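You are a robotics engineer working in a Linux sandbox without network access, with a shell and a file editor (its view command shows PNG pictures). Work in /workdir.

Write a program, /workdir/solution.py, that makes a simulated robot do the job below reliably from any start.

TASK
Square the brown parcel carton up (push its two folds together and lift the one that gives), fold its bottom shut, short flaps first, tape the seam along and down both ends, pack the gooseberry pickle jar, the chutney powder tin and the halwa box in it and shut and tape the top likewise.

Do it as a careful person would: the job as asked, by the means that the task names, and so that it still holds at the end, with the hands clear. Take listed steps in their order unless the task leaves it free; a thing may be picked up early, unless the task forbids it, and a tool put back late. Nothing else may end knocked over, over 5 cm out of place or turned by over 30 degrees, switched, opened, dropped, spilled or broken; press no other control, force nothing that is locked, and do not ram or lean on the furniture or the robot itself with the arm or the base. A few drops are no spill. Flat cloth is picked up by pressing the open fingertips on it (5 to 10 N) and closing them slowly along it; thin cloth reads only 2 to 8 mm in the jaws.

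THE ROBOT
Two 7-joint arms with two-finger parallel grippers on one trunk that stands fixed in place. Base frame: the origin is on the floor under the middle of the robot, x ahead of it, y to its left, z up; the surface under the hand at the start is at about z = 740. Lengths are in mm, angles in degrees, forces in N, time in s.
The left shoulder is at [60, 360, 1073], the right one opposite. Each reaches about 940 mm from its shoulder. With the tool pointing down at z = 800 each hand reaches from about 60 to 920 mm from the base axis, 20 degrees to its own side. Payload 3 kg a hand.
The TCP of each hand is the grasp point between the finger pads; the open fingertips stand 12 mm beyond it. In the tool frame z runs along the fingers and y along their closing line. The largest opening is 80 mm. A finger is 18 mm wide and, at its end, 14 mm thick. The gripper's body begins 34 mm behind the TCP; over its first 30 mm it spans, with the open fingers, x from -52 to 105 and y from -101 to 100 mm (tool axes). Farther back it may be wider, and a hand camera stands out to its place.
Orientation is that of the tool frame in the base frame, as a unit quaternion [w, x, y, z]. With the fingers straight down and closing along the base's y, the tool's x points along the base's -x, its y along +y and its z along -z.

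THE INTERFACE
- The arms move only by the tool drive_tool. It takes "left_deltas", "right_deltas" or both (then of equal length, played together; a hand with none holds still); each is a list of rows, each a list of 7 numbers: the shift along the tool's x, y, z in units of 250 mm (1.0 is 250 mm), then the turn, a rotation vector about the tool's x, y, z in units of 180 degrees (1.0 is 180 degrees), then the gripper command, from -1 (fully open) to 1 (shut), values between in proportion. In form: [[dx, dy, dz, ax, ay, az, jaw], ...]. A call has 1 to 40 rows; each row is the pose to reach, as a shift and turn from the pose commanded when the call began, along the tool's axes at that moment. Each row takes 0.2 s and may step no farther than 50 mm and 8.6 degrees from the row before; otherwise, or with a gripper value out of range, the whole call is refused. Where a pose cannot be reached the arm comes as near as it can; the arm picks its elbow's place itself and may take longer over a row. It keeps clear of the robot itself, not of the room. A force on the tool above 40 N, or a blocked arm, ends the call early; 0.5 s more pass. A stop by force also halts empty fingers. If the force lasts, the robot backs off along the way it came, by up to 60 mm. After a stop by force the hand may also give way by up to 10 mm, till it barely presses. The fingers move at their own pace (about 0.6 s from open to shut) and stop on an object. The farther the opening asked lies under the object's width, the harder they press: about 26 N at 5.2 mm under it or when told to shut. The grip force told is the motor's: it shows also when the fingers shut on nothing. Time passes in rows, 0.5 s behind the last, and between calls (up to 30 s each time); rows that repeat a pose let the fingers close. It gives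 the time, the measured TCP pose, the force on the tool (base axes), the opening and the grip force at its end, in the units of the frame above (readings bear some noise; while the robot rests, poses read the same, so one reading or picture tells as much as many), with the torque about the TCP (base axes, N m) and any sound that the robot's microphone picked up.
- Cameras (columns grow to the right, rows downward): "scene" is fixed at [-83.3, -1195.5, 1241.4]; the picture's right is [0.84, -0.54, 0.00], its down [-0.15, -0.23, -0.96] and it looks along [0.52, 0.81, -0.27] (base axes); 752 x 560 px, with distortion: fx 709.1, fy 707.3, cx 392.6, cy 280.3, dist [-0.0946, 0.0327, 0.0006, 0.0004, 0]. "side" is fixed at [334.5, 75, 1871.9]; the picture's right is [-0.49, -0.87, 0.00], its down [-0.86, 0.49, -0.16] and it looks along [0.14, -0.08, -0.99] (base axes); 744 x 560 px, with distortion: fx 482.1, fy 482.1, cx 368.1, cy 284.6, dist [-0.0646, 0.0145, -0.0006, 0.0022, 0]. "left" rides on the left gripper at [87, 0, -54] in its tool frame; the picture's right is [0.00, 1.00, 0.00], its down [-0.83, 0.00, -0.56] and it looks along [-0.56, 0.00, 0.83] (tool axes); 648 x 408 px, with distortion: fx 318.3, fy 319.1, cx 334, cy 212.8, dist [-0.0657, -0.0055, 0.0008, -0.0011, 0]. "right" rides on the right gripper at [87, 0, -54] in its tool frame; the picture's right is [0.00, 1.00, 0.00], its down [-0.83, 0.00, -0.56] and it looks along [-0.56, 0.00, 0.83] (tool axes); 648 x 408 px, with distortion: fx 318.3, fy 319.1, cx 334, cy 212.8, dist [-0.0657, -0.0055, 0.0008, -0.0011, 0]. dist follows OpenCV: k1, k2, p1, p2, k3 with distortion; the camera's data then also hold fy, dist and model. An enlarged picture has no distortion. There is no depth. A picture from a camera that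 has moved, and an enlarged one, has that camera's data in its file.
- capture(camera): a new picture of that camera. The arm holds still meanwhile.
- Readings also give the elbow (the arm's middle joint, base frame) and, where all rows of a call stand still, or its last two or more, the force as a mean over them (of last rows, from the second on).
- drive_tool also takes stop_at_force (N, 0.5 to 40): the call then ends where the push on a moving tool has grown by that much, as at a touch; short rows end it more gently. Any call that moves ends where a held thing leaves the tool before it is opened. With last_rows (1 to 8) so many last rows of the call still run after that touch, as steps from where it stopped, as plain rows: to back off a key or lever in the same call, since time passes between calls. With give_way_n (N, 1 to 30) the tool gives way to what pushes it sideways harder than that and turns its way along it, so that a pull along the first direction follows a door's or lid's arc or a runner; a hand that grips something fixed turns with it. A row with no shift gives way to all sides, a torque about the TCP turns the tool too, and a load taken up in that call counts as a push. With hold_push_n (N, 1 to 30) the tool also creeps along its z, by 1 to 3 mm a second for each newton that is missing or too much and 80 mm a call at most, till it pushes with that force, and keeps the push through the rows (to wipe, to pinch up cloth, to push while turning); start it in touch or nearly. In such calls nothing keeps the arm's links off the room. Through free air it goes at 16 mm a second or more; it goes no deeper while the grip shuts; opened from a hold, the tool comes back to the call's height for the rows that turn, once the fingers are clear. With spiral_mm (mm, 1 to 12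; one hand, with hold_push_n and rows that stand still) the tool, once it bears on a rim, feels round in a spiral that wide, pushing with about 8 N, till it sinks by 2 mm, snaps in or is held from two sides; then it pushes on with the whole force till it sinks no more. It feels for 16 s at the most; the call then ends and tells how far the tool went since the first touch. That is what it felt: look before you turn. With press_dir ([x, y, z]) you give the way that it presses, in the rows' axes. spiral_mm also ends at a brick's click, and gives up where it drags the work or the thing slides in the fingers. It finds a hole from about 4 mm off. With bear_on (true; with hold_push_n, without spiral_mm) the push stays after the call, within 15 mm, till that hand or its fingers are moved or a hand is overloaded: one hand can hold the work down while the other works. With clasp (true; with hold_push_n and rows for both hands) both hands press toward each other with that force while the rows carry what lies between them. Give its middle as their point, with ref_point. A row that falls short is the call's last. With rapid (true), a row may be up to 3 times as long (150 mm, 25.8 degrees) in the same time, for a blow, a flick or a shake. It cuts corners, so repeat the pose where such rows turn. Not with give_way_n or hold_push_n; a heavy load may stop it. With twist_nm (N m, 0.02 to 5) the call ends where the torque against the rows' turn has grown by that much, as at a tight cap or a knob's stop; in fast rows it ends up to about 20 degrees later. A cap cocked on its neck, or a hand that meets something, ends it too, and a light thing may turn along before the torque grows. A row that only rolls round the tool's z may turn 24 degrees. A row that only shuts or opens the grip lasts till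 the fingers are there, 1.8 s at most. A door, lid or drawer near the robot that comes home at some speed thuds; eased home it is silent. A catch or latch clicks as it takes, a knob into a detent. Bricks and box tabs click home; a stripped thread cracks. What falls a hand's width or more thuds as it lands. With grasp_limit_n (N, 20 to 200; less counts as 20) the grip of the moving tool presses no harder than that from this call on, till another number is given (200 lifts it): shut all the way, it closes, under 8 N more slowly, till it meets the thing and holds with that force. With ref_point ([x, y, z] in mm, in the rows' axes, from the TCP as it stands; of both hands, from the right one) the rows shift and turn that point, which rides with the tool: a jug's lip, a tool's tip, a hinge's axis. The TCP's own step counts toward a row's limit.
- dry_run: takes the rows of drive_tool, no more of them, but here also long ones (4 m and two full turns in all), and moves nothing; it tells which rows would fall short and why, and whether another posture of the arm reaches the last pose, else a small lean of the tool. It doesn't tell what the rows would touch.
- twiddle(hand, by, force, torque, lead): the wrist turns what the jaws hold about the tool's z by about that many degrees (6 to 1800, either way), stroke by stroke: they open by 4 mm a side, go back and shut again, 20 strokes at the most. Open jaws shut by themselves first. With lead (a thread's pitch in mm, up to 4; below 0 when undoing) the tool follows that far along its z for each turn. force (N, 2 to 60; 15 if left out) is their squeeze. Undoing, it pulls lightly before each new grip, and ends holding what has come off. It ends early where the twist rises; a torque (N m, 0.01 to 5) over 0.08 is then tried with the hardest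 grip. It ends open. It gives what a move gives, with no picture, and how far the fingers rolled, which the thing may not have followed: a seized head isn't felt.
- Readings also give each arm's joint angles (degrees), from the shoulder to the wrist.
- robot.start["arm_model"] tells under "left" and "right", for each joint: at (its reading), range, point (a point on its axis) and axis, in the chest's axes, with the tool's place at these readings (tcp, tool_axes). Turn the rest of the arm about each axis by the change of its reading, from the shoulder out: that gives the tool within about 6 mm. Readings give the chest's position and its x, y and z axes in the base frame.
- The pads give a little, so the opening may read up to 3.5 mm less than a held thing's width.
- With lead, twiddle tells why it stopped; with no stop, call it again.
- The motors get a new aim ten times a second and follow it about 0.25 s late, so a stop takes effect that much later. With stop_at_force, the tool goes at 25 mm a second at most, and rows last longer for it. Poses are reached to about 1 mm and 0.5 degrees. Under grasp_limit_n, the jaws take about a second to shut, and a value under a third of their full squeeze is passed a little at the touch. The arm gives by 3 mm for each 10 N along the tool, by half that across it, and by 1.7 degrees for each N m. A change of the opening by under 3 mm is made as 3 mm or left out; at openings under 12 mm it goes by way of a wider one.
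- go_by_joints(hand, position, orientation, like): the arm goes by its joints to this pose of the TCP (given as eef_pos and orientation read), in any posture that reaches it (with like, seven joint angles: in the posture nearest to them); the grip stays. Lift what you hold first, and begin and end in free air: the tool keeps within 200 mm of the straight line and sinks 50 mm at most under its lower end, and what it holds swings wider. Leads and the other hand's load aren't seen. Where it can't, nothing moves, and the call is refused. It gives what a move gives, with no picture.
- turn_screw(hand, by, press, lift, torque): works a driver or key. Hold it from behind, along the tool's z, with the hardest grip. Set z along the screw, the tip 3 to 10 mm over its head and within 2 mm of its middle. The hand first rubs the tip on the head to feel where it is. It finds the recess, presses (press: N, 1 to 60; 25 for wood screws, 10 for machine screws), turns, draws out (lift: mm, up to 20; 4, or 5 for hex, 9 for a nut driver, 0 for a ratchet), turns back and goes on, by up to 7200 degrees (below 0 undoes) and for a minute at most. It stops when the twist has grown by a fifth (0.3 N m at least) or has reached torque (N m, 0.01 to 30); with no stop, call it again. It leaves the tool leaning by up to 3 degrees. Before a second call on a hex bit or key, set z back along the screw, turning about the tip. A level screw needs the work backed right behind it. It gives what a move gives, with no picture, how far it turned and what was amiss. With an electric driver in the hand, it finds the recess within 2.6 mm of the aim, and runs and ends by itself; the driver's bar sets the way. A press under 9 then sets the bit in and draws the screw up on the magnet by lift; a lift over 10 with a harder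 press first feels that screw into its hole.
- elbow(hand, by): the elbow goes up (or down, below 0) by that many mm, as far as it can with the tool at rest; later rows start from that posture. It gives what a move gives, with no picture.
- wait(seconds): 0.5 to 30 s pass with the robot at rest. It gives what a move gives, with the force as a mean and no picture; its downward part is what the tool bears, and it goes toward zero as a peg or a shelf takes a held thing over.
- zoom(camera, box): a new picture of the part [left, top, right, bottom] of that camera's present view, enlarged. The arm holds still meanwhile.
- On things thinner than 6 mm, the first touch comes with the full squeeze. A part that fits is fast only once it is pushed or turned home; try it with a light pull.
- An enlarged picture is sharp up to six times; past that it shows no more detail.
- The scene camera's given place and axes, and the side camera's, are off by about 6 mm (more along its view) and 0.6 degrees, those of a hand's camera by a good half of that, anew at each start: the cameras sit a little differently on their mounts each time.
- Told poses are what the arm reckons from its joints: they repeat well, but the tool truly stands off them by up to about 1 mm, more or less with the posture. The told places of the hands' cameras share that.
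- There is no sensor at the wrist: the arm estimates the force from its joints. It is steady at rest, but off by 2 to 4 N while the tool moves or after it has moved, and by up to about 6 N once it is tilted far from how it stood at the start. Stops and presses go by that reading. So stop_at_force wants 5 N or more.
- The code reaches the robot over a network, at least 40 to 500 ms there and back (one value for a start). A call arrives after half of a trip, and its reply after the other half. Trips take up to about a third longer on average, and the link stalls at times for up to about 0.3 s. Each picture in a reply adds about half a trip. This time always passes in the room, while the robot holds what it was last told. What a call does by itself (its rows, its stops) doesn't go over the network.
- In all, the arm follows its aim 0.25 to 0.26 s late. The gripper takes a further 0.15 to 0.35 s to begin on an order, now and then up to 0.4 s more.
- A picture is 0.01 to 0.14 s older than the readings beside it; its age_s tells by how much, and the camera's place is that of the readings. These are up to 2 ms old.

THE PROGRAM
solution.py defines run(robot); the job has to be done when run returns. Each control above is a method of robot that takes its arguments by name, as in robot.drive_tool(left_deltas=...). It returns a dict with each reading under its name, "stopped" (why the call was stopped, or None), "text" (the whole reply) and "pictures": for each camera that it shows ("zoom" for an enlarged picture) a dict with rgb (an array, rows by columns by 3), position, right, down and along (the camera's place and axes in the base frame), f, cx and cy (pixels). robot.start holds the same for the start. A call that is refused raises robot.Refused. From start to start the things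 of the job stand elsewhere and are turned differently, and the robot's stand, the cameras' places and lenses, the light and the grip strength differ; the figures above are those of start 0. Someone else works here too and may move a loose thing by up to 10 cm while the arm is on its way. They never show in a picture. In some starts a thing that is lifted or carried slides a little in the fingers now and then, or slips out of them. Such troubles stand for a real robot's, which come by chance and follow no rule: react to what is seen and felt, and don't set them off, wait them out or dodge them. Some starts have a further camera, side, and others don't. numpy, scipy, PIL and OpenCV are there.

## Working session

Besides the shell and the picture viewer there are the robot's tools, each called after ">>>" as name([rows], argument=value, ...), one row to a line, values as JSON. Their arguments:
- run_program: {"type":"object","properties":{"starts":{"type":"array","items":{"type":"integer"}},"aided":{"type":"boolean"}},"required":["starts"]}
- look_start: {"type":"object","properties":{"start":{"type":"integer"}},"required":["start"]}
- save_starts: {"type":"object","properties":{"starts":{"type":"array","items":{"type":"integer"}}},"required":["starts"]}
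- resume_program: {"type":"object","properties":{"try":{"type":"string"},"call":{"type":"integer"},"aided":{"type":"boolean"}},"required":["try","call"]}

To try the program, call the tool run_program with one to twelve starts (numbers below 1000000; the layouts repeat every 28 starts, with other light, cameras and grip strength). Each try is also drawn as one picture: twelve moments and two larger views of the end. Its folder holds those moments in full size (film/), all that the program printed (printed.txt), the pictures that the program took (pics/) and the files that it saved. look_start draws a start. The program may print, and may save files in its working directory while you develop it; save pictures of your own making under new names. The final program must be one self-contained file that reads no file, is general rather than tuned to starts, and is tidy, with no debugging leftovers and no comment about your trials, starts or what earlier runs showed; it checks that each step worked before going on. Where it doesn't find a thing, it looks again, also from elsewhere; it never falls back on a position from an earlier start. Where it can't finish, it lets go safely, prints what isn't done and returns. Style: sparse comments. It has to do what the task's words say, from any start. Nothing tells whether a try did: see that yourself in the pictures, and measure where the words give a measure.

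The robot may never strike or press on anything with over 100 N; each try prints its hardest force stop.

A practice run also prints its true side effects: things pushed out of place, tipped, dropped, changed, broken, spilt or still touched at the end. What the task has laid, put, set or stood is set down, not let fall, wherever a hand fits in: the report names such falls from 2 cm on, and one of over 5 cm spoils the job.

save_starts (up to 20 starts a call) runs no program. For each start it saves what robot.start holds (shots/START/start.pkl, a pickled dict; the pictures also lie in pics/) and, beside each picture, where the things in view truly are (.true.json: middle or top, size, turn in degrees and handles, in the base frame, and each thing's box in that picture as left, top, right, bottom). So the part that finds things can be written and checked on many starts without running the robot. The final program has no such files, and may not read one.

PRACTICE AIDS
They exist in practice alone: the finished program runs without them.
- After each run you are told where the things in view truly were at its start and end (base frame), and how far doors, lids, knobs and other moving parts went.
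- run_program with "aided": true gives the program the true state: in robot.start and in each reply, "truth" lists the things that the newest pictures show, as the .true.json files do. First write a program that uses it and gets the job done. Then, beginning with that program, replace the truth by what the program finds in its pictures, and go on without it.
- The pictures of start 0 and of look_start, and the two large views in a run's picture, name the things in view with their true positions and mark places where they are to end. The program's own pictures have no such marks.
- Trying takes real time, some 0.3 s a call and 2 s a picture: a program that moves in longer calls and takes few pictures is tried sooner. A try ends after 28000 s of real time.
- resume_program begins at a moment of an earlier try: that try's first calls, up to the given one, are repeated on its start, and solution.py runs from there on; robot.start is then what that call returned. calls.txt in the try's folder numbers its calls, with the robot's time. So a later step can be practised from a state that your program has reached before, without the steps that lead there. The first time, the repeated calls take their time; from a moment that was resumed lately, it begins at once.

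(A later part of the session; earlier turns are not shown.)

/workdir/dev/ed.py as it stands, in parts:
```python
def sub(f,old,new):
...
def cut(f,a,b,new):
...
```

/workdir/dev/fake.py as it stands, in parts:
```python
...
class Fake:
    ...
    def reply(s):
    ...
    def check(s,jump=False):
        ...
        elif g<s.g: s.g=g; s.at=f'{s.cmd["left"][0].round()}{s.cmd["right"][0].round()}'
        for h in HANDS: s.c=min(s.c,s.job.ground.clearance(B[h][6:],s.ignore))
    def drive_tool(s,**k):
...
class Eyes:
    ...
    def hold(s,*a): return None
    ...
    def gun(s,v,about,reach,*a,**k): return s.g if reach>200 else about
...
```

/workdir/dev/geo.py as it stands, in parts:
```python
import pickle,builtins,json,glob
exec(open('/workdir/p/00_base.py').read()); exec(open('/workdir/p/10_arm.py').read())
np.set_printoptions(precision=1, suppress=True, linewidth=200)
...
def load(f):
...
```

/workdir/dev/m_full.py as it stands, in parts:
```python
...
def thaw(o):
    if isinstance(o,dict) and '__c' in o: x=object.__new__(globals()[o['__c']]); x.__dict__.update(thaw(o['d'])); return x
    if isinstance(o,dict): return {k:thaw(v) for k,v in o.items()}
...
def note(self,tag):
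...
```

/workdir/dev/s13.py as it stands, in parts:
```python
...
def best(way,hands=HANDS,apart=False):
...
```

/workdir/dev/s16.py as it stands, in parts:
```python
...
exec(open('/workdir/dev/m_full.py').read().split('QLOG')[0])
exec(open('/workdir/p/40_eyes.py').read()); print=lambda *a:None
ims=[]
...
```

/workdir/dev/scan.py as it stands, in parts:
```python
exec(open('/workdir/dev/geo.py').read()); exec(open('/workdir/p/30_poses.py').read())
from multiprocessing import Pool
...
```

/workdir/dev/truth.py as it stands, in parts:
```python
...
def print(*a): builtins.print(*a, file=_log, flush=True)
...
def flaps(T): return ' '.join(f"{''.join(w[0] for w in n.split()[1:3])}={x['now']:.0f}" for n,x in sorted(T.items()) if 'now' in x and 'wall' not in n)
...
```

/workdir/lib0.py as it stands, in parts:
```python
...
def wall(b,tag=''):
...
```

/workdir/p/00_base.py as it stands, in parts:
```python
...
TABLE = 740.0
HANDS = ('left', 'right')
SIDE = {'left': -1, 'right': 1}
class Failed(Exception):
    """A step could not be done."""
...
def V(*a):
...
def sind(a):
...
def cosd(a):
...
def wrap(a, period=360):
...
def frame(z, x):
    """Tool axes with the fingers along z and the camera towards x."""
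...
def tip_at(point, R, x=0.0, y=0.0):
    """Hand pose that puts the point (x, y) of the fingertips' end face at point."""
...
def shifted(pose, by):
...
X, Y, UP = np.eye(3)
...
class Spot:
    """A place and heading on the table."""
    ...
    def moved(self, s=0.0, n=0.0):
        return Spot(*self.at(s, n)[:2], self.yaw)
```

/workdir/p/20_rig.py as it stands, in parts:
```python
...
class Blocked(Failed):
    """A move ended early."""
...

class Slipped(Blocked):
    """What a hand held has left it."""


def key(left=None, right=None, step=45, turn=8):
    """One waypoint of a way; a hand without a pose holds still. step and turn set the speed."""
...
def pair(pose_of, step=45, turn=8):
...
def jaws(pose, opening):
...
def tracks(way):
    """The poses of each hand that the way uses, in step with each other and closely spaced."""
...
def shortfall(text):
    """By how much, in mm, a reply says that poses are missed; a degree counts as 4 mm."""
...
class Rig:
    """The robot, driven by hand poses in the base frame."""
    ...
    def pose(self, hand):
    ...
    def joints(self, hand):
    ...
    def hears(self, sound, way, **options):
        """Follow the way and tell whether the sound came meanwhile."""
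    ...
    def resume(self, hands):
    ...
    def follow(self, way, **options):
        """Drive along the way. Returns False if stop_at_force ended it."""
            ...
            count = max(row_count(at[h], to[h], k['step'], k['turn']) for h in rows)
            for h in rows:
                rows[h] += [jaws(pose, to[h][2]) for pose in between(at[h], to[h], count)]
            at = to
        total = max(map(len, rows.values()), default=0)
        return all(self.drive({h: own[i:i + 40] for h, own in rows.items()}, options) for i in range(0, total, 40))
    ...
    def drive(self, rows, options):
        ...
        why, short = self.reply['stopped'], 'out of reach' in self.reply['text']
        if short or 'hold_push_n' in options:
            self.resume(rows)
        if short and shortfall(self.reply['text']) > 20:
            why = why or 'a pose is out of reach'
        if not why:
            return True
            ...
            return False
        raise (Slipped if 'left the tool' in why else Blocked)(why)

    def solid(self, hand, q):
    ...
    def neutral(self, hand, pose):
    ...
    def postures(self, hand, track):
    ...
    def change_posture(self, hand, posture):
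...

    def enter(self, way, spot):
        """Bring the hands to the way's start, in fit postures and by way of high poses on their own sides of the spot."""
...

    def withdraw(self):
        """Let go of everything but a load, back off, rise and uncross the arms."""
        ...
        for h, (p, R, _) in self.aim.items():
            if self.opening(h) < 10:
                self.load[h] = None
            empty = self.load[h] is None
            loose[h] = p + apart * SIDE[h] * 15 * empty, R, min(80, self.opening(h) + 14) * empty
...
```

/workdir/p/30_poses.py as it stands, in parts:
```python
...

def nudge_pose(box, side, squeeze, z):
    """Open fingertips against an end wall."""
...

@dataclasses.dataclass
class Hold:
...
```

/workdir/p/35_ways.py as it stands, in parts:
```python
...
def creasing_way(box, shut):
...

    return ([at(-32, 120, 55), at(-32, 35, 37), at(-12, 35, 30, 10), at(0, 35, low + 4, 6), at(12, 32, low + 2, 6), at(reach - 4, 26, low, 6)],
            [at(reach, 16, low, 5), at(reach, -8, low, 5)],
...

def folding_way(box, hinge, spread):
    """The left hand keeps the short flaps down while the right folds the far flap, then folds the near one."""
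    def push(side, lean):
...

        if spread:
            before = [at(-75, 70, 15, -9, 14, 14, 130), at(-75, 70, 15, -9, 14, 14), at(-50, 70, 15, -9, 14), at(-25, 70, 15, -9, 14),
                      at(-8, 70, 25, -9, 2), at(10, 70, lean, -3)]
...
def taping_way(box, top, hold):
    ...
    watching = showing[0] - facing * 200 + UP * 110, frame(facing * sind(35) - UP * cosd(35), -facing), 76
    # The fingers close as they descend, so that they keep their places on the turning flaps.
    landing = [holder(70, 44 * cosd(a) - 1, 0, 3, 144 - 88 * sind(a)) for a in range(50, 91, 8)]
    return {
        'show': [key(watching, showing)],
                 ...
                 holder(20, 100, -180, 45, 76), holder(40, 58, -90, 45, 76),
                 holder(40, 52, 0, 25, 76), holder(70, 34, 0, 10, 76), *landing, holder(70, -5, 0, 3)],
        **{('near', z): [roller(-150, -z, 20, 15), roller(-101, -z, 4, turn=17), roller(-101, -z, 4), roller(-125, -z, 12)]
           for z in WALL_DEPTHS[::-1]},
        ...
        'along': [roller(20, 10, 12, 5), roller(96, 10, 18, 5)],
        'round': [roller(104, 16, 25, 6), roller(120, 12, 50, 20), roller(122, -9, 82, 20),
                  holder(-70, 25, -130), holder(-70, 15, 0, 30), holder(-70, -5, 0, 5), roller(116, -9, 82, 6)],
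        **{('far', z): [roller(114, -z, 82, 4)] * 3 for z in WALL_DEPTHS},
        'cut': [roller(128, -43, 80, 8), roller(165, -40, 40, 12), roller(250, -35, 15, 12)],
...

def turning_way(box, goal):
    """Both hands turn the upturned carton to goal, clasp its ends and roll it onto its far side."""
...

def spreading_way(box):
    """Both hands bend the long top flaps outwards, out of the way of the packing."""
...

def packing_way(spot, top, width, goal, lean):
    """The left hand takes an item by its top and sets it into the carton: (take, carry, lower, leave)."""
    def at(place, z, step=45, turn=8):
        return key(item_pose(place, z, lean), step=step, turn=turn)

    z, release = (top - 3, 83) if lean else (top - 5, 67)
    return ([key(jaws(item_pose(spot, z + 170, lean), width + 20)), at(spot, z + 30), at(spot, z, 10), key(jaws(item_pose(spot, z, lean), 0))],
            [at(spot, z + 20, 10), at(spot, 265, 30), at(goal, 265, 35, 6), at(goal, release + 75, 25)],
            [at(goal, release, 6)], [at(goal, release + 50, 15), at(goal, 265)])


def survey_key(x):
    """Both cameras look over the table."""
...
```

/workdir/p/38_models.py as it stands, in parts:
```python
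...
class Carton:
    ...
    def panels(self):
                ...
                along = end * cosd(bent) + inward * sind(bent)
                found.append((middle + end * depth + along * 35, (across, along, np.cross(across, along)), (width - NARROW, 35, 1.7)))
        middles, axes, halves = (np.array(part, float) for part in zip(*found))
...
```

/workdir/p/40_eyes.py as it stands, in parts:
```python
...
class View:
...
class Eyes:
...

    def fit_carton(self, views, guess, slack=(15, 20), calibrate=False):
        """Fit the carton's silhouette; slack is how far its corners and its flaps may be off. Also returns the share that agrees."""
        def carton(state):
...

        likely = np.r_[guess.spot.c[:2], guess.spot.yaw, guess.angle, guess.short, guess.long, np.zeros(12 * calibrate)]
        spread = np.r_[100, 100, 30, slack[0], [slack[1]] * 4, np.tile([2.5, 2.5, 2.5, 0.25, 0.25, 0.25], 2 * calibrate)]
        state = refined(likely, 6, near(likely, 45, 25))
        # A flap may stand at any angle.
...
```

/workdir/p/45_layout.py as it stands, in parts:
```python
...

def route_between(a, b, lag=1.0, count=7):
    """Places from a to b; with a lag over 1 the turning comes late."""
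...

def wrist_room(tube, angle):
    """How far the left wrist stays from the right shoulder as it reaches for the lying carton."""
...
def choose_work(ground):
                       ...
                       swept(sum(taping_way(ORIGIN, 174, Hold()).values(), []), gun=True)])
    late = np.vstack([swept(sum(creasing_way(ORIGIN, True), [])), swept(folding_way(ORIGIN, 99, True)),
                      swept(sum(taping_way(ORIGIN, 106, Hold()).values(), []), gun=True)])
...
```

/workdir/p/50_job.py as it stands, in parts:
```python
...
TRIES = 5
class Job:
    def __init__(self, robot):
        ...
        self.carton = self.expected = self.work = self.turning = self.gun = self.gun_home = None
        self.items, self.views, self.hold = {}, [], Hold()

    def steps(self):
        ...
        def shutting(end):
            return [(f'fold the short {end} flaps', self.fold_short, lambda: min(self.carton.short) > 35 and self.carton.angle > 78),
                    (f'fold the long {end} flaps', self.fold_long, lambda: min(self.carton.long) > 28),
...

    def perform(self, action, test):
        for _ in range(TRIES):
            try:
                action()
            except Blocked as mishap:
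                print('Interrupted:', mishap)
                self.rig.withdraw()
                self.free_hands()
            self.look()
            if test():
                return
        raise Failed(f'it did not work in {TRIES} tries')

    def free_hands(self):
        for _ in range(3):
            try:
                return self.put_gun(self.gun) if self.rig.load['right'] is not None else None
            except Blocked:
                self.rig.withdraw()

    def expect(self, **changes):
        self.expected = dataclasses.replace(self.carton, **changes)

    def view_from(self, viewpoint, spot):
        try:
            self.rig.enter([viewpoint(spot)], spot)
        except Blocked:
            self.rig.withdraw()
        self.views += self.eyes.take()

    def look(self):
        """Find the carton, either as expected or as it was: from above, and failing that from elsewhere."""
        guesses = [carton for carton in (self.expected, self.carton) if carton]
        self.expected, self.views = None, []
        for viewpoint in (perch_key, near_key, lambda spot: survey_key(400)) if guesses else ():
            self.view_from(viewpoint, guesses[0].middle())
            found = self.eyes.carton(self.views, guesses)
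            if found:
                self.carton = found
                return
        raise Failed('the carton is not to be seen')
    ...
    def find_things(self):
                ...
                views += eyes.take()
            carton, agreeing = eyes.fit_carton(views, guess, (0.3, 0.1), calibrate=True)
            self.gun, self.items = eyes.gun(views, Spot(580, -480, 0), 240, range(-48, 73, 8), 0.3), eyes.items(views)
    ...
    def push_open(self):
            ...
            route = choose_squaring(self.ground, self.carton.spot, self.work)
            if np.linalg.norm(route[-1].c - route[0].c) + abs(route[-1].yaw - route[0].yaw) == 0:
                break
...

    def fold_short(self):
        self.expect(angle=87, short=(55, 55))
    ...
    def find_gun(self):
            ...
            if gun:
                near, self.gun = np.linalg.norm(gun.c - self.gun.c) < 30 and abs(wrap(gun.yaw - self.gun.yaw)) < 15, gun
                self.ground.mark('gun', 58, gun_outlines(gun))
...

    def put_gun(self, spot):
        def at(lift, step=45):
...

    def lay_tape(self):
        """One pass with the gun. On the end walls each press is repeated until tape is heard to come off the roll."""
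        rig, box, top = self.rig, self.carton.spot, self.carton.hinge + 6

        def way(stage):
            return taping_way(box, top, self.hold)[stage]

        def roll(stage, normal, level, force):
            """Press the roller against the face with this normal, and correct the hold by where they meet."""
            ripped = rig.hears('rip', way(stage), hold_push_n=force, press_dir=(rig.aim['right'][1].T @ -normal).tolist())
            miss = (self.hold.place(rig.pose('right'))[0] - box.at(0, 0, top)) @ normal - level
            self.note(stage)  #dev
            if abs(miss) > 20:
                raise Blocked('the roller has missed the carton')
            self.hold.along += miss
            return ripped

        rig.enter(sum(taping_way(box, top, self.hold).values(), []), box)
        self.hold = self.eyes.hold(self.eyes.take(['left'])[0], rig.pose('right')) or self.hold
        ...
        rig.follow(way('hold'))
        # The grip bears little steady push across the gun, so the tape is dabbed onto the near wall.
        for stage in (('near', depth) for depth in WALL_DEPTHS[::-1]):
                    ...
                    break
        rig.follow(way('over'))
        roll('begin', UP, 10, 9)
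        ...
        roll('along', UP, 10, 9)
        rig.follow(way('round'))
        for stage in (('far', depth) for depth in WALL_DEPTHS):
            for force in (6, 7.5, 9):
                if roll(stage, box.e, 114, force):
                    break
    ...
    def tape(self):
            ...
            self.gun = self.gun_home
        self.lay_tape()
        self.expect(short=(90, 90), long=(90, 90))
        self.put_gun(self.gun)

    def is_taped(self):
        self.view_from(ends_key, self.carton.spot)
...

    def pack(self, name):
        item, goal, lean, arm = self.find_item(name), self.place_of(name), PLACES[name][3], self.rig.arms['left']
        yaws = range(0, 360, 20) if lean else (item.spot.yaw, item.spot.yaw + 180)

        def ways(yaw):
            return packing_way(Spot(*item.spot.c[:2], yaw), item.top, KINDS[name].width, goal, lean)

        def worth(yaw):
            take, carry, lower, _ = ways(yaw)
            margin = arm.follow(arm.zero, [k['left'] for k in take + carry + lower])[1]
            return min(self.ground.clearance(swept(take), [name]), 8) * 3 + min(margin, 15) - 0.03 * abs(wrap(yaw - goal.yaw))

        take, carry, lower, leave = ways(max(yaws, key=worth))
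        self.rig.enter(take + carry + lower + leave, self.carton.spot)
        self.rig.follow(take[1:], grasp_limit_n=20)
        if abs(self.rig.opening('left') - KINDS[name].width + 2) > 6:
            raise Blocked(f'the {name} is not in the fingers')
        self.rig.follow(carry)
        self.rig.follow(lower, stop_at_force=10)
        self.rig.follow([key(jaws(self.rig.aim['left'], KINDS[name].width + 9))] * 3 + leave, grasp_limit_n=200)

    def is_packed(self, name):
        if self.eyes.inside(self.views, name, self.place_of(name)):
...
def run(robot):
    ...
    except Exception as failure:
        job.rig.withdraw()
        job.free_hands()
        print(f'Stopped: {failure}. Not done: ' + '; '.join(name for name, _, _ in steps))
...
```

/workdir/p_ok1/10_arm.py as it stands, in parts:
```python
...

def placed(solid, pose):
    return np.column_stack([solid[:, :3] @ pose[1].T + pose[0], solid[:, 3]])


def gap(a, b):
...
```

```bash
cd /workdir; export OMP_NUM_THREADS=1; python3 - <<'E'
exec(open('dev/ed.py').read())
f='p/38_models.py'
sub(f,"width - NARROW","width - 2")
f='p/40_eyes.py'
sub(f,'''guess, slack=(15, 20), calibrate=False):
        """Fit the carton's silhouette; slack is how far its corners and its flaps may be off. Also returns the share that agrees."""''','''guess, calibrate=False):
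        """Fit the carton's silhouette; also returns the share of it that agrees. The flat carton serves to calibrate the cameras."""''')
cut(f,"        likely = np.r_[guess","        state = refined(likely",'''        corner, flaps = (0.3, 0.1) if calibrate else (3 if guess.shut else 15, 20 if guess.standing else 5)
        likely = np.r_[guess.spot.c[:2], guess.spot.yaw, 90 if guess.shut else guess.angle, guess.short, guess.long, np.zeros(12 * calibrate)]
        spread = np.r_[100, 100, 30, corner, [flaps] * 4, np.tile([2.5, 2.5, 2.5, 0.25, 0.25, 0.25], 2 * calibrate)]
''')
f='p/50_job.py'
sub(f,"(0.3, 0.1), calibrate","calibrate")
sub(f,"min(self.carton.short) > 35","min(self.carton.short) > 20")
f='p/20_rig.py'
sub(f,'''        if short or 'hold_push_n' in options:
            self.resume(rows)
        if short and shortfall(self.reply['text']) > 20:
            why = why or 'a pose is out of reach'
''','''        missed = 'hold_push_n' not in options and any(np.linalg.norm(self.pose(h)[0] - self.aim[h][0]) > 20 for h in rows)
        if short or 'hold_push_n' in options:
            self.resume(rows)
        if missed or short and shortfall(self.reply['text']) > 20:
            why = why or 'a pose is out of reach'
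''')
cut(f,"    def enter(self","    def withdraw",'''    def enter(self, way, spot, replan=False):
        """Bring the hands to the way's start, in fit postures and by way of high poses on their own sides of the spot."""
        outer, failed = {}, []
        self.resume(HANDS)
        for h, ((p, R, *_), *_) in tracks(way).items():
            y = spot.c[1] - SIDE[h] * max(190, SIDE[h] * (spot.c[1] - p[1]))
            hanging = 0 if self.load[h] is None else -(self.load[h][:, :3] @ R[2] - self.load[h][:, 3]).min()
            outer[h] = V(np.clip(p[0], 350, 520), y, max(p[2], TABLE + max(350, 265 + hanging))), R
        way = [key(**outer), key(**{h: next(k[h] for k in way if k[h]) for h in outer})] + way
        for tolerance in (0, 0, 0, 8, 14, 20):
            for h, posture in self.plan(way, failed).items() if failed or replan else ():
                try:
                    self.change_posture(h, posture)
                except Refused:
                    failed.append({h: posture})
            lead = [key(**{h: self.neutral(h, pose) for h, pose in outer.items()})]
            faults = self.faults(lead, way, tolerance)
            if not faults:
                return self.follow(lead + way[:2])
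            failed += faults
        raise Blocked('no posture suits the work')

''')
f='p/35_ways.py'
sub(f,"return ([at(-32, 120, 55), at(-32, 35, 37), at(-12, 35, 30, 10),","return ([at(-55, 120, 55), at(-55, 30, 55), at(-32, 35, 40, 15), at(-12, 35, 30, 10),")
sub(f,"def folding_way(box, hinge, spread):","def folding_way(box, hinge, angles):")
sub(f,"        if spread:\n","        if angles[side > 0] < -12:\n")
sub('p/45_layout.py',"folding_way(ORIGIN, 99, True)","folding_way(ORIGIN, 99, (-58, -58))")
sub('dev/s14.py',"folding_way(ORIGIN, 99, True)","folding_way(ORIGIN, 99, (-58, -58))")
E
cat > dev/s21.py <<'E'
exec(open('/workdir/dev/fake.py').read().split("if __name__")[0]); exec(open('/workdir/dev/m_full.py').read().split('QLOG')[0])
def one(d):
    out=[]; Q=pickle.load(open(d+'/qlog.pkl','rb')); calls=[l.split() for l in open(d+'/calls.txt')]; N=[int(c[0]) for c in calls if c[-1] in('drive_tool','go_by_joints')]
    L=open(d+'/log.txt').read()
    for step in (6,15):
        st=pickle.load(open(f'{d}/state{step}.pkl','rb')); J=thaw(st['job'])
        # first call after the gun is lifted
        i=next((i for i,(n,q) in enumerate(zip(N,Q)) if n>st['n'] and len(q[1].get('right_deltas',[]))==17 and q[2]['right_eef_pos'][2]>1090 and q[1]['right_deltas'][0][6]==1),None)
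        if i is None: continue
        r=Fake(int(d[-2:])%28); rig=Rig(r,J['ground']); rig.reply=Q[i][2]; rig.resume(HANDS); rig.load['right']=GUN; c=J['carton']
        got={}
        def plan(way,failed):
            t0=time.time(); ch=Rig.plan(rig,way,failed); T=tracks(way); cur={h:[p for p in rig.postures(h,T[h]) if not p[2]] for h in HANDS}
            o=f'{d[-2:]} {step} '+' '.join(f'{h[0]}{rig.joints(h).round()[:3]} {cur[h][0][0] if cur[h] else -99:.0f}->{ch[h].round()[:3] if h in ch else ""}' for h in HANDS)
            if all(cur.values()): o+=f" gap {min(min(gap(a[:LINKS], b), gap(a, b[:LINKS])) for a,b in zip(*[[rig.solid(h,q) for q in cur[h][0][1]] for h in HANDS])):.0f}"
            out.append(o+f' {time.time()-t0:.1f}s'); raise Failed()
        rig.plan=plan
        try: rig.enter(sum(taping_way(c.spot,c.hinge+6,Hold()).values(),[]),c.spot,True)
        except Failed: pass
    return '\n'.join(out)
with Pool(2) as p:
    for o in p.imap(one,sorted(glob.glob('/workdir/runs/097_*'))): builtins.print(o)
E
python3 dev/s21.py
```

```text
56 6 l[  4. -20.  29.] -1->[-14. -30.  28.] r[ 131.   39. -140.] 17->[-26. -14.   8.] gap -74 4.6s
56 15 l[-66.  40. 124.] 9->[-12. -32.  30.] r[-77. -54.  47.] 19->[-59. -17.  39.] gap -75 4.1s
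57 6 l[-65.  47. 130.] -5->[  7. -33.  14.] r[ 32. -57. -56.] 20->[-24. -12.   9.] gap -45 4.4s
57 15 l[ 48. -26.  -5.] -5->[  9. -36.  15.] r[-33. -29.   1.] 21-> gap 52 4.2s
59 6 l[  7. -21.  30.] 21-> r[ 50. -36. -66.] 20->[-26. -12.   7.] gap -47 4.3s
59 15 l[-59.  44. 124.] 2->[ -2. -32.  26.] r[-60. -12.  32.] 20-> gap 62 4.1s
60 6 l[-81.  28. 130.] 18-> r[ 26. -18. -37.] 21->[-52. -17.  32.] gap -33 4.1s
60 15 l[ 36. -15.  -0.] 9->[-18. -32.  34.] r[-78. -13.  59.] 19->[-58. -17.  37.] gap -75 4.4s
61 6 l[-6. -9. 36.] 14-> r[ 24. -19. -31.] 11->[-40. -18.  19.] gap -20 4.4s
61 15 l[-36. -15.  60.] 7->[ 28. -18.  -5.] r[-57. -23.  42.] 16-> gap 45 4.3s
62 6 l[ 25. -13.  17.] -12->[  1. -32.  24.] r[ 22. -35. -48.] 20->[-40.  -8.  21.] gap -51 4.1s
62 15 l[ 11. -16.  28.] -6->[ -3. -31.  30.] r[-43. -21.  10.] 21->[-65. -11.  41.] gap 35 4.3s
63 6 l[  4. -20.  27.] -1->[ -9. -32.  23.] r[-94. -45.  70.] 19->[-53. -16.  36.] gap -71 4.4s
63 15 l[ 86. -24. -41.] 6->[ -6. -33.  26.] r[-62. -18.  48.] 20-> gap 53 4.1s
68 6 l[  6. -22.  30.] 21-> r[ 30. -35. -58.] 20->[-56. -14.  36.] gap -35 4.3s
68 15 l[ 35. -16.  17.] 2->[ 13. -30.  23.] r[-60. -18.  24.] 20->[  8.  -6. -29.] gap -12 4.2s
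69 6 l[-6. -7. 40.] 8->[ 63. -20. -30.] r[ 47.  -7. -59.] 20->[-50. -15.  25.] gap -56 4.5s
69 15 l[23. -6. 13.] 16-> r[-74.   7.  57.] 16->[-55. -15.  29.] gap -75 4.3s
77 6 l[ -0. -23.  32.] 22-> r[ 124.   42. -136.] 17->[-25. -15.   8.] gap -74 4.5s
77 15 l[-58.  49. 124.] -7->[  6. -37.  18.] r[-26. -34.   9.] 21->[-63. -13.  47.] gap 19 4.1s
81 6 l[25. -7.  8.] 21-> r[-28.  -3.   8.] 21->[-47. -18.  25.] gap 27 4.2s
81 15 l[-35. -18.  60.] 0->[ 42. -21. -13.] r[-68.  -5.  47.] 20-> gap 49 4.1s
82 6 l[-45. -18.  73.] 6->[ 29. -13.  -1.] r[-62.  16.  48.] 19->[-50. -15.  23.] gap -83 4.3s
82 15 l[-38. -15.  67.] 1->[ 41. -17. -10.] r[-63.  16.  48.] 15->[-54. -14.  28.] gap -76 4.2s
```

```bash
cd /workdir; python3 dev/q.py 097 57 262 272;  python3 dev/q.py 097 57 112 124; python3 - <<'E'
import pickle
Q=pickle.load(open('/workdir/runs/097_start57/qlog.pkl','rb'))
E
sed -n '/== 14/,/== 15/p' runs/097_start57/log.txt | cut -c1-200
```

```text
262 623.3 drive {} [17] 
     r [ 436.2 -565.2 1100.1] [-33. -29.   1. 148.  17.  49. -51.]
264 627.5 drive {} [16, 16] 
     l [ 352.7  -33.  1211.5] [ 64. -24. -17. 129.  27.  58. -72.]
     r [ 294.  -223.3 1100.4] [-23. -19.  19. 145.  43. 119.  -2.]
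267 638.0 drive {} [40, 40] 
     l [ 339.5  165.4 1023.2] [ 23. -34.   8. 158.  17.  58.  77.]
     r [524.1  -4.6 975.3] [-4. 40. 30. 96. 43. 92. 28.]
268 645.2 drive {} [33, 33] 
     l [ 420.7 -167.9  861.6] [ 54.  31.   2. 107.  -2.  41. 114.]
     r [523.8  -4.4 975.4] [-4. 40. 30. 96. 43. 92. 28.]
269 646.1 drive {} [1] 
     r [523.8  -4.4 975.4] [-4. 40. 30. 96. 43. 92. 28.]
270 647.3 drive {'rapid': True} [3] 
     r [522.9  -4.1 978.5] [-3. 40. 28. 94. 42. 94. 36.]
271 648.5 drive {} [2] 
     r [523.7  -4.5 976.6] [-4. 39. 30. 95. 43. 92. 28.]
272 649.7 drive {'rapid': True} [3] 
     r [523.3  -4.8 979. ] [-3. 40. 28. 93. 42. 94. 36.]
112 275.9 go_by {'hand': 'left'} [] 
     l [ 358.6   81.1 1280.7] [  5. -34.  15. 124.  43.  90. -92.]
113 279.0 go_by {'hand': 'right'} [] 
     r [ 350.3 -299.1 1190.6] [-22. -12.   7. 126.  38. 132.   4.]
115 281.4 drive {} [5, 5] 
     l [ 358.5  -30.3 1280.1] [  8. -24.  26. 116.  45.  80. -83.]
     r [ 291.5 -218.7 1169.9] [-18. -25.  12. 141.  47. 126.   7.]
118 292.0 drive {} [40, 40] 
     l [ 354.9  166.6 1091.9] [-22. -48.  41. 147.  39.  82.  54.]
     r [ 532.3   -8.2 1046.8] [-4. 32. 28. 95. 48. 96. 32.]
119 299.2 drive {} [33, 33] 
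     l [ 425.5 -168.1  925.8] [-68. -53. 110. 102.  55.  66.  79.]
     r [ 532.    -8.  1046.9] [-4. 32. 28. 95. 48. 96. 32.]
120 300.0 drive {} [1] 
     r [ 531.7   -8.  1048.2] [-4. 32. 28. 95. 48. 96. 32.]
121 301.3 drive {'rapid': True} [3] 
     r [ 531.7   -8.7 1050.6] [-3. 33. 27. 92. 46. 99. 40.]
122 302.3 drive {} [2] 
     r [ 531.7   -8.7 1064.6] [-4. 31. 28. 94. 48. 98. 33.]
123 303.9 drive {'rapid': True} [3] 
     r [ 532.    -9.  1066.9] [ -3.  32.  27.  92.  47. 100.  41.]
124 304.9 drive {} [2] 
     r [ 531.7   -8.6 1065.4] [-4. 32. 28. 94. 48. 98. 33.]
== 14 fold the long top flaps #246 t573 real818
  #256 fit (458.6,-106.5,237.3) th92 up s82 l39 q0.97 from(1.1,-0.8,0.8) err(1.3,0.5,0.0) true th87 up bt=41 ft=41 lt=88 rt=90
== 15 tape the top #256 t607 real873
```

```bash
cd /workdir; export OMP_NUM_THREADS=1; python3 - <<'E'
import pickle,glob,numpy as np,cv2
for d in sorted(glob.glob('runs/097_*')):
    Q=pickle.load(open(d+'/qlog.pkl','rb'))
    print(d[-2:],[round(b[2]['left_eef_pos'][2]-752,1) for a,b in zip(Q,Q[1:]) if 'left_deltas' in a[1] and 'right_deltas' in a[1] and 'left_deltas' in b[1] and len(a[1]['left_deltas'])==40 and 28<len(b[1]['left_deltas'])<38 and b[2]['right_grip_width' if 0 else 'right_eef_pos'][2]>960 and abs(a[2]['right_eef_pos'][2]-b[2]['right_eef_pos'][2])<3],end='; ')
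ims=[]
for r,ns in ((57,(117,255,256,266)),):
    sh=pickle.load(open(f'runs/097_start{r}/shots2.pkl','rb'))
    for s in sh:
        if s['n'] in ns: ims.append(cv2.resize(s['pic']['rgb'][...,::-1],None,fx=1.4,fy=1.4,interpolation=cv2.INTER_CUBIC)); print({k:(v.get('now'),v.get('pivot'),v.get('tilt'),v.get('foot_top_z')) for k,v in s['truth'].items() if 'carton' in k} if s['n'] in(256,) else '')
cv2.imwrite('view/a.png',np.vstack([np.hstack(ims[:2]),np.hstack(ims[2:4])]))
E
```

```text
56 [174.5, 104.9]; 57 [173.8, 109.6]; 59 [175.0, 104.9]; 60 [174.4, 105.6]; 61 [174.7, 105.6]; 62 [175.4, 106.0]; 63 [174.8, 104.9]; 68 [174.7, 105.6, 105.1]; 69 [175.4, 105.4]; 77 [255.0, 174.0, 207.1, 104.9]; 81 [175.0, 105.2]; 82 [176.3, 106.4]; 

{'carton': (None, None, 90, [742.0, 851.0]), 'carton inside': (None, None, None, None), 'carton back top flap': (40.6, [395.0, -71.0, 847.0], None, None), 'carton front top flap': (40.9, [520.0, -143.0, 847.0], None, None), 'carton right top flap': (89.7, [403.0, -192.0, 839.0], None, None), 'carton left top flap': (88.4, [512.0, -21.0, 847.0], None, None), 'carton right wall': (87.2, [466.0, -224.0, 793.0], None, None), 'carton back wall': (92.8, [344.0, -154.0, 792.0], None, None)}
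```

View /workdir/view/a.png

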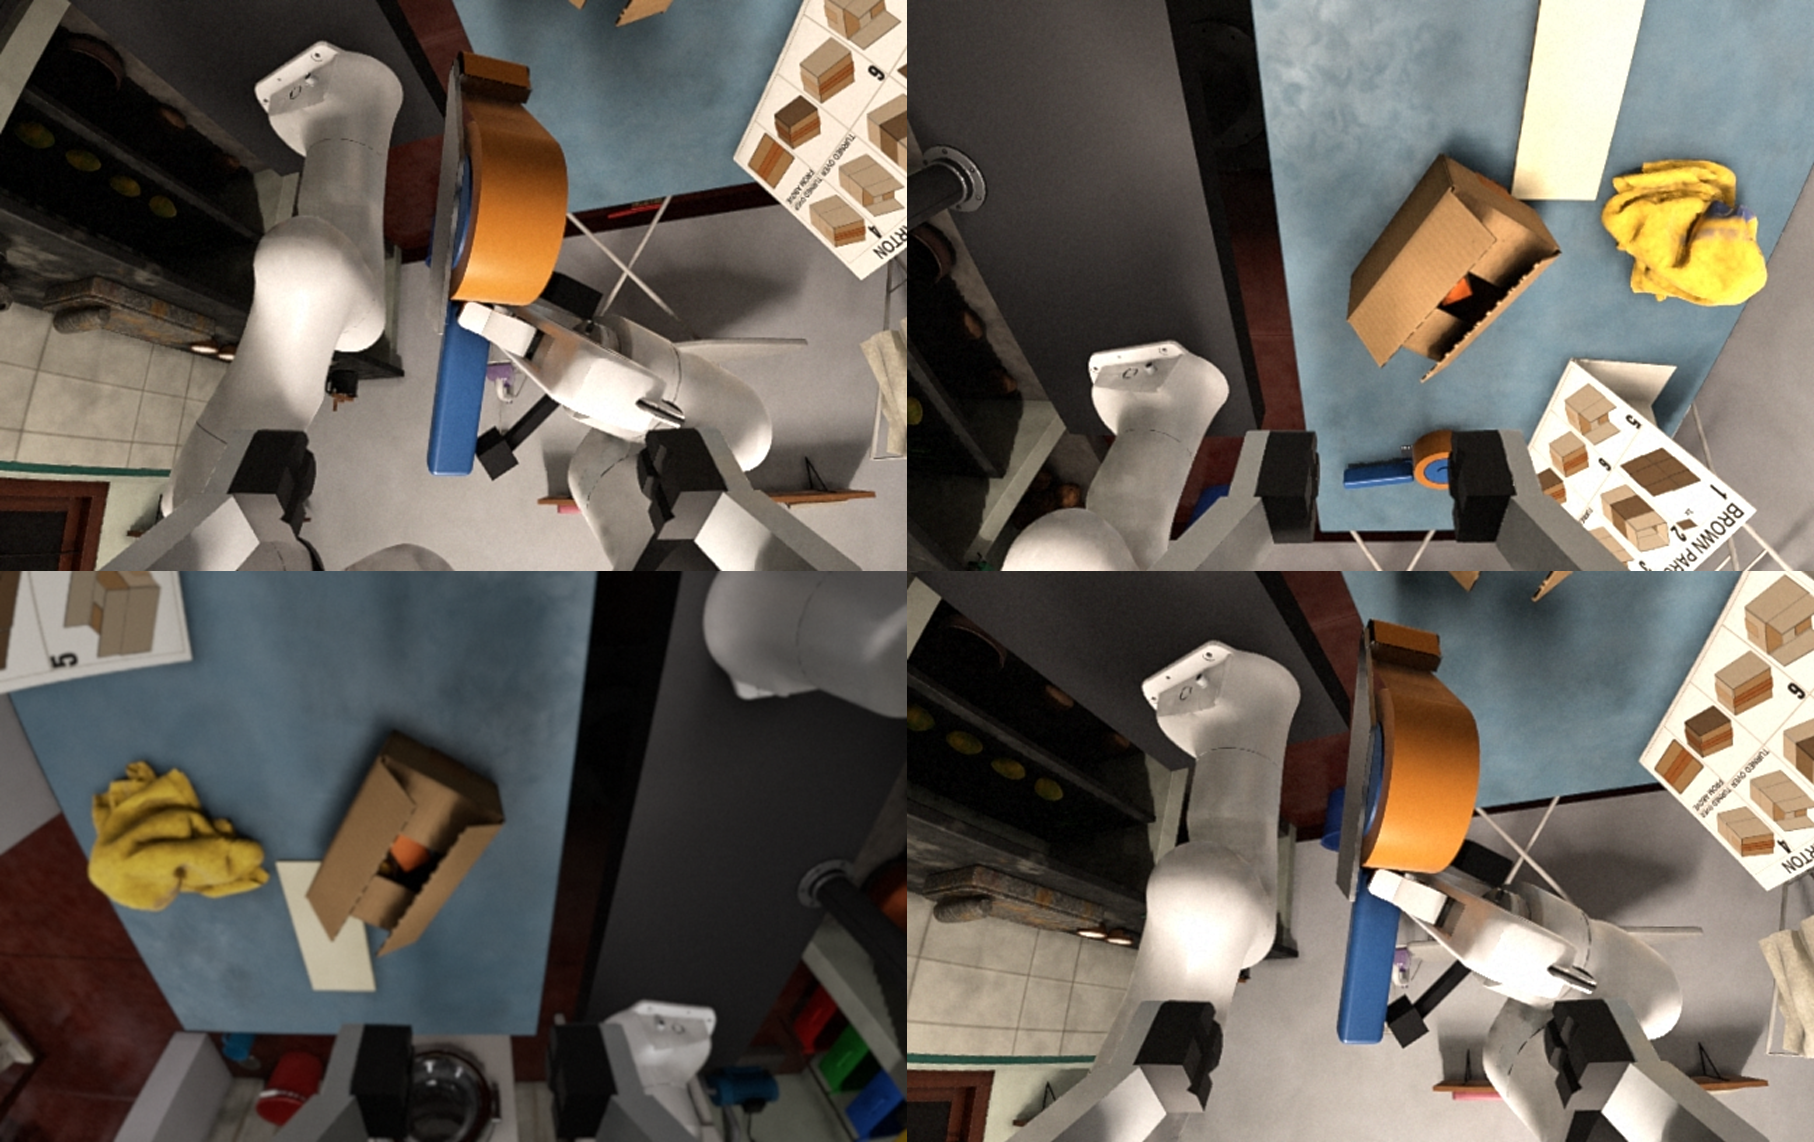

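```bash
cd /workdir; export OMP_NUM_THREADS=1; python3 - <<'E'
exec(open('dev/ed.py').read())
f='p/30_poses.py'
cut(f,"def nudge_pose","@dataclasses",'''def nudge_pose(box, side, squeeze, z, slope):
    """Open fingertips against an end wall."""
    return tip_at(box.at(side * (103.5 - squeeze), 0, z), frame(-side * box.e * cosd(slope) - UP * sind(slope), UP), 9)


''')
f='p/45_layout.py'
cut(f,"def route_between","def wrist_room","")
f='p/00_base.py'
sub(f,'''        return Spot(*self.at(s, n)[:2], self.yaw)
''','''        return Spot(*self.at(s, n)[:2], self.yaw)

    def near(self, other, distance, angle):
        return np.linalg.norm(self.c - other.c) <= distance and abs(wrap(self.yaw - other.yaw)) <= angle


def route_between(a, b, lag=1.0, count=5):
    """Places from a to b; with a lag over 1 the turning comes late."""
    return [Spot(*(a.c + (b.c - a.c) * t)[:2], a.yaw + wrap(b.yaw - a.yaw) * t ** lag) for t in np.linspace(0, 1, count)]
''')
f='p/35_ways.py'
cut(f,"def turning_way","def spreading_way",'''def nudging_way(box, goal, z, slope, squeeze):
    """Both hands slide the standing carton to goal by its end walls."""
    def at(spot, squeeze, z, step):
        return pair(lambda side: jaws(nudge_pose(spot, side, squeeze, z, slope), 70), step, 3)

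    return ([at(box, -35, z + 120, 45), at(box, -20, z, 45)] + [at(spot, squeeze, z, 9) for spot in route_between(box, goal)]
            + [at(goal, -15, z, 9), at(goal, -35, z + 120, 30)])


def turning_way(box, goal):
    """Both hands turn the upturned carton to goal, clasp its ends and roll it onto its far side."""
    def clasp(tilt, lift, squeeze, step=8):
        return pair(lambda side: jaws(clasp_pose(goal, side, tilt, lift, squeeze), 26), step, 5 if step < 20 else 8)

    way = nudging_way(box, goal, 150, 66, 0)[:-1]
    way += [clasp(0, 0, -20, 45), clasp(0, 0, -3), clasp(0, 0, 4, 3)] + [clasp(tilt, 12, 4) for tilt in np.linspace(0, 90, 13)]
    return way + [clasp(90, 0, 4, 5), clasp(90, 0, -25, 15), clasp(90, 200, -50, 45)]


''')
sub(f,'''    # The fingers close as they descend, so that they keep their places on the turning flaps.
    landing = [holder(70, 44 * cosd(a) - 1, 0, 3, 144 - 88 * sind(a)) for a in range(50, 91, 8)]
''','')
sub(f,'''holder(70, 34, 0, 10, 76), *landing, holder(70, -5, 0, 3)],
''','''holder(70, 34, 0, 10, 76)],
        # The fingers close as they descend, so that they keep their places on the turning flaps.
        'land': [holder(70, 44 * cosd(a) - 1, 0, 3, 144 - 88 * sind(a)) for a in range(50, 91, 8)] + [holder(70, -5, 0, 2)],
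''')
sub(f,'''        'round': [roller(104, 16, 25, 6), roller(120, 12, 50, 20), roller(122, -9, 82, 20),
                  holder(-70, 25, -130), holder(-70, 15, 0, 30), holder(-70, -5, 0, 5), roller(116, -9, 82, 6)],
''','''        'round': [roller(104, 16, 25, 6), roller(120, 12, 50, 20), roller(122, -9, 82, 20), holder(-70, 25, -130), holder(-70, 15, 0, 30)],
        'land again': [holder(-70, -5, 0, 2.5)],
        'close in': [roller(116, -9, 82, 6)],
''')
cut(f,"def packing_way","def survey_key",'''def packing_way(spot, top, width, goal, lean):
    """The left hand takes an item by its top and brings it into the carton: (take, carry, set down)."""
    def at(place, z, step=45, turn=8):
        return key(item_pose(place, z, lean), step=step, turn=turn)

    z, release = (top - 3, 83) if lean else (top - 5, 67)
    return ([key(jaws(item_pose(spot, z + 170, lean), width + 20)), at(spot, z + 30), at(spot, z, 10), key(jaws(item_pose(spot, z, lean), 0))],
            [at(spot, z + 20, 10), at(spot, 265, 30), at(goal, 265, 35, 6), at(goal, release + 75, 25)], [at(goal, release)])


''')
f='p/50_job.py'
sub(f,"self.items, self.views, self.hold = {}, [], Hold()","self.items, self.rests, self.views, self.hold = {}, {}, [], Hold()")
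cut(f,"    def perform(","    def expect(",'''    def perform(self, action, test):
        for _ in range(TRIES):
            carton = self.carton
            if carton and carton.standing and carton.angle > 78 and not carton.spot.near(self.work, 25, 7):
                self.attempt(self.recentre)
            self.attempt(action)
            if test():
                return
        raise Failed(f'it did not work in {TRIES} tries')

    def attempt(self, action):
        try:
            action()
        except Blocked as mishap:
            print('Interrupted:', mishap)
            self.free_hands()
        if self.carton:
            self.look()

    def free_hands(self):
        """Withdraw, and put back what the hands still hold."""
        for _ in range(3):
            self.rig.withdraw()
            with contextlib.suppress(Blocked):
                for hand in HANDS:
                    if self.rig.load[hand] is not None:
                        self.put_back(hand)
                return

    def put_back(self, hand):
        pose, opening = self.rests[hand]
        self.rig.enter([key(**{hand: shifted(pose, UP * z)}) for z in (330, 0)], self.carton.spot)
        self.set_down(hand, pose, opening, 25)

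    def set_down(self, hand, pose, opening, gently):
        """Lower what the hand holds to the pose, gently from that height on; let go and rise."""
        def at(z, step=45):
            return key(**{hand: shifted(pose, UP * z)}, step=step)

        self.rig.follow([at(gently, 30)])
        self.rig.follow([at(0, 5)], stop_at_force=11)
        self.rig.load[hand] = None
        self.rig.follow([key(**{hand: jaws(self.rig.aim[hand], opening)})] * 3 + [at(50, 15), at(190 if hand == 'left' else 250)], grasp_limit_n=200)

''')
sub(f,'''        for viewpoint in (perch_key, near_key, lambda spot: survey_key(400)) if guesses else ():''','''        for viewpoint in (perch_key, near_key, lambda spot: survey_key(400)):''')
sub(f,"if np.linalg.norm(route[-1].c - route[0].c) + abs(route[-1].yaw - route[0].yaw) == 0:","if route[-1].near(route[0], 0, 0):")
sub(f,'''    def fold_short(self):''','''    def recentre(self):
        self.expect(spot=self.work)
        self.do(nudging_way(self.carton.spot, self.work, self.carton.hinge - 20, 48, 3))

    def fold_short(self):''')
sub(f,"near, self.gun = np.linalg.norm(gun.c - self.gun.c) < 30 and abs(wrap(gun.yaw - self.gun.yaw)) < 15, gun","near, self.gun = gun.near(self.gun, 30, 15), gun")
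cut(f,"    def put_gun(","    def lay_tape","")
sub(f,'''        """One pass with the gun. On the end walls each press is repeated until tape is heard to come off the roll."""
''','''        """One pass with the gun; the sound of the tape coming off the roll tells that it sticks."""
''')
sub(f,'''        def way(stage):
            return taping_way(box, top, self.hold)[stage]
''','''        def way(stage):
            return taping_way(box, top, self.hold)[stage]

        def dab(depth):
            """The grip bears little steady push across the gun, so the tape is dabbed onto the near wall."""
            rig.follow(way(('near', depth))[:1])
            ripped = rig.hears('rip', way(('near', depth))[1:], rapid=True)
            self.hold.along, self.hold.tilt = self.hold.along + 0.8, self.hold.tilt - 0.3
            self.note(depth)  #dev
            return ripped
''')
sub(f,".values(), []), box)",".values(), []), box, replan=True)")
cut(f,"        # The grip bears little steady push across","        rig.follow(way('over'))",'''        rig.follow(way('land'), stop_at_force=22)
        if not any(dab(WALL_DEPTHS[-1]) for _ in range(4)):
            raise Blocked('the tape does not stick')
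        for depth in WALL_DEPTHS[-2::-1]:
            dab(depth)
''')
sub(f,'''        rig.follow(way('round'))
''','''        rig.follow(way('round'))
        rig.follow(way('land again'), stop_at_force=20)
        rig.follow(way('close in'))
''')
cut(f,"        self.lay_tape()\n","    def is_taped",'''        self.ground.mark('gun', 58, gun_outlines(self.gun))
        try:
            self.lay_tape()
        finally:
            self.rests['right'] = gun_pose(self.gun, 0, self.hold), 56
        self.expect(short=(90, 90), long=(90, 90))
        self.put_back('right')

''')
cut(f,"    def pack(","    def is_packed",'''    def pack(self, name):
        item, goal, lean, width = self.find_item(name), self.place_of(name), PLACES[name][3], KINDS[name].width
        rig, yaws = self.rig, range(0, 360, 20) if lean else (item.spot.yaw, item.spot.yaw + 180)

        def ways(yaw):
            return packing_way(Spot(*item.spot.c[:2], yaw), item.top, width, goal, lean)

        def worth(yaw):
            way, arm = ways(yaw), rig.arms['left']
            margin = arm.follow(arm.zero, [k['left'] for k in sum(way, [])])[1]
            return min(self.ground.clearance(swept(way[0]), [name]), 8) * 3 + min(margin, 15) - 0.03 * abs(wrap(yaw - goal.yaw))

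        take, carry, last = ways(max(yaws, key=worth))
        rig.enter(take + carry + last, self.carton.spot)
        rig.follow(take[1:], grasp_limit_n=20)
        if abs(rig.opening('left') - width + 2) > 6:
            raise Blocked(f'the {name} is not in the fingers')
        rig.load['left'], self.rests['left'] = ITEM, (take[-2]['left'], width + 15)
        rig.follow(carry)
        self.set_down('left', last[0]['left'], width + 9, 75)

''')
sub(f,'''        job.rig.withdraw()
        job.free_hands()''','''        job.free_hands()''')
sub('p/10_arm.py',"\n\n\ndef placed","\nITEM = np.array([(0, 0, 35, 36)], float)\n\n\ndef placed")
sub('p/20_rig.py',"            if self.opening(h) < 10:\n                self.load[h] = None\n","")
sub('p/20_rig.py','''        raise (Slipped if 'left the tool' in why else Blocked)(why)''','''        for h in rows:
            if self.opening(h) < 10 or 'left the tool' in why and f'{h} hand' in why:
                self.load[h] = None
        raise Blocked(why)''')
cut('p/20_rig.py',"class Slipped","def key(","")
sub('dev/m_full.py',"x.__dict__.update(thaw(o['d'])); return x","x.__dict__.update(thaw(o['d'])); return dataclasses.replace(x,short=(x.short,)*2,long=(x.long,)*2) if o['__c']=='Carton' and not isinstance(x.short,tuple) else x")
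E
grep -n "Slipped\|put_gun" p/*.py; time python3 dev/fake.py 1 12 21 0
```

```text
1: flat(391.9,-189.4,267.0) -> (455.0,-160.0,262.0) work(460.0,-130.0,238.0) edge 250
  10 pack the halwa box L  35 R  39 gap 114 room  -6 jumps        999  
  11 pack the gooseberr L  36 R  39 gap 104 room   6 jumps        999  
  12 pack the chutney p L  28 R  39 gap  80 room   8 jumps        999  
1  fold the short top flaps FAILED no posture suits the work [r14j4]r[r8j4]r[r7j4]rrr[r10j4][r10j4]rrr[r7j4]
12: flat(528.2,-242.8,238.0) -> (455.0,-180.0,262.0) work(470.0,-170.0,236.5) edge 305
   7 turn the carton ov L  24 R   5 gap  85 room  -7 jumps        999  
  10 pack the halwa box L  31 R  39 gap 113 room  -6 jumps        999  
  11 pack the gooseberr L  32 R  39 gap  67 room   6 jumps        999  
  12 pack the chutney p L  15 R  39 gap  82 room   8 jumps        999  
21: flat(490.0,-10.0,270.0) -> (490.0,-10.0,270.0) work(540.0,-70.0,228.8) edge 312
   5 fold the long bott L  -3 R  49 gap   7 room  98 jumps        999  [518. -51. 912.][565. -92. 970.]
  10 pack the halwa box L  14 R  51 gap 103 room  -6 jumps        999  
  11 pack the gooseberr L  27 R  51 gap 134 room   6 jumps        999  
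  12 pack the chutney p L  28 R  51 gap  72 room   8 jumps [l37j7]l[l30j7]ll  326  
0: flat(438.7,-8.5,277.0) -> (455.0,10.0,256.0) work(520.0,-110.0,230.4) edge 288
  10 pack the halwa box L  42 R  47 gap 114 room  -6 jumps        999  
  11 pack the gooseberr L  24 R  47 gap 105 room   6 jumps        999  
  12 pack the chutney p L  25 R  47 gap  93 room   8 jumps [l39j7]l  366  
real	0m42.761s
user	1m17.601s
sys	0m0.088s
```

```bash
cd /workdir; export OMP_NUM_THREADS=1; sed -i 's/s.job.ground.clearance(B\[h\]\[6:\],s.ignore)/s.job.ground.clearance((B[h] if h=="right" else s.arms[h].body(s.q[h]))[6:],s.ignore)/' dev/fake.py; cat > dev/s22.py <<'E'
exec(open('/workdir/dev/s13.py').read().split("def one")[0])
def cw(box,low,mid):
    hinge,reach,aside,opening=99,22,0,0
    def at(inset, dz, slope, step=45):
        return pair(lambda side: jaws(crease_pose(box, side, hinge, inset, dz, slope, aside), opening), step)
    return [at(-55, 120, mid), at(-55, 30, mid), at(-32, 35, low+10, 15), at(-12, 35, low+4, 10), at(0, 35, low + 4, 6), at(12, 32, low + 2, 6), at(reach - 4, 26, low, 6),at(reach, 16, low, 5), at(reach, -8, low, 5),at(reach - 4, 30, low, 12), at(-5, 45, low, 15), at(-32, 120, 55)]
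def one(a):
    box=Spot(*a); return f'{a} '+' | '.join(best(cw(box,l,m),apart=True) for l,m in((30,55),(38,58),(45,60),(52,62)))+' bottom '+best(sum(creasing_way(box,False),[]))+' nudge '+best(nudging_way(box,box,79,48,3))
with Pool(2) as p:
    for o in p.imap(one,[(460,-130,238),(470,-170,236.5),(460,-170,238),(500,-160,236),(540,-70,229),(590,-110,226)]): builtins.print(o,flush=True)
E
python3 dev/s22.py
```

```text
(460, -130, 238)  30/  6/239 |  30/  5/219 |  30/  4/188 |  30/  4/145 bottom  30/  7 nudge  30/ 13
(470, -170, 236.5)  30/  2/240 |  30/  2/218 |  30/  2/187 |  30/  3/153 bottom  30/  8 nudge  30/  7
(460, -170, 238)  30/  2/240 |  30/  2/218 |  30/  1/187 |  30/  2/159 bottom  30/  7 nudge  30/  5
(500, -160, 236)  30/  6/232 |  30/  7/218 |  30/  7/187 |  30/  8/153 bottom  30/ 12 nudge  30/  6
(540, -70, 229)  30/ 13/224 |  30/ 13/211 |  30/ 14/177 |  30/ 15/147 bottom  30/ 17 nudge  30/ 18
(590, -110, 226)  27/ 18/231 |  30/ 19/216 |  30/ 19/179 |  30/ 20/148 bottom  30/ 23 nudge  30/ 21
```

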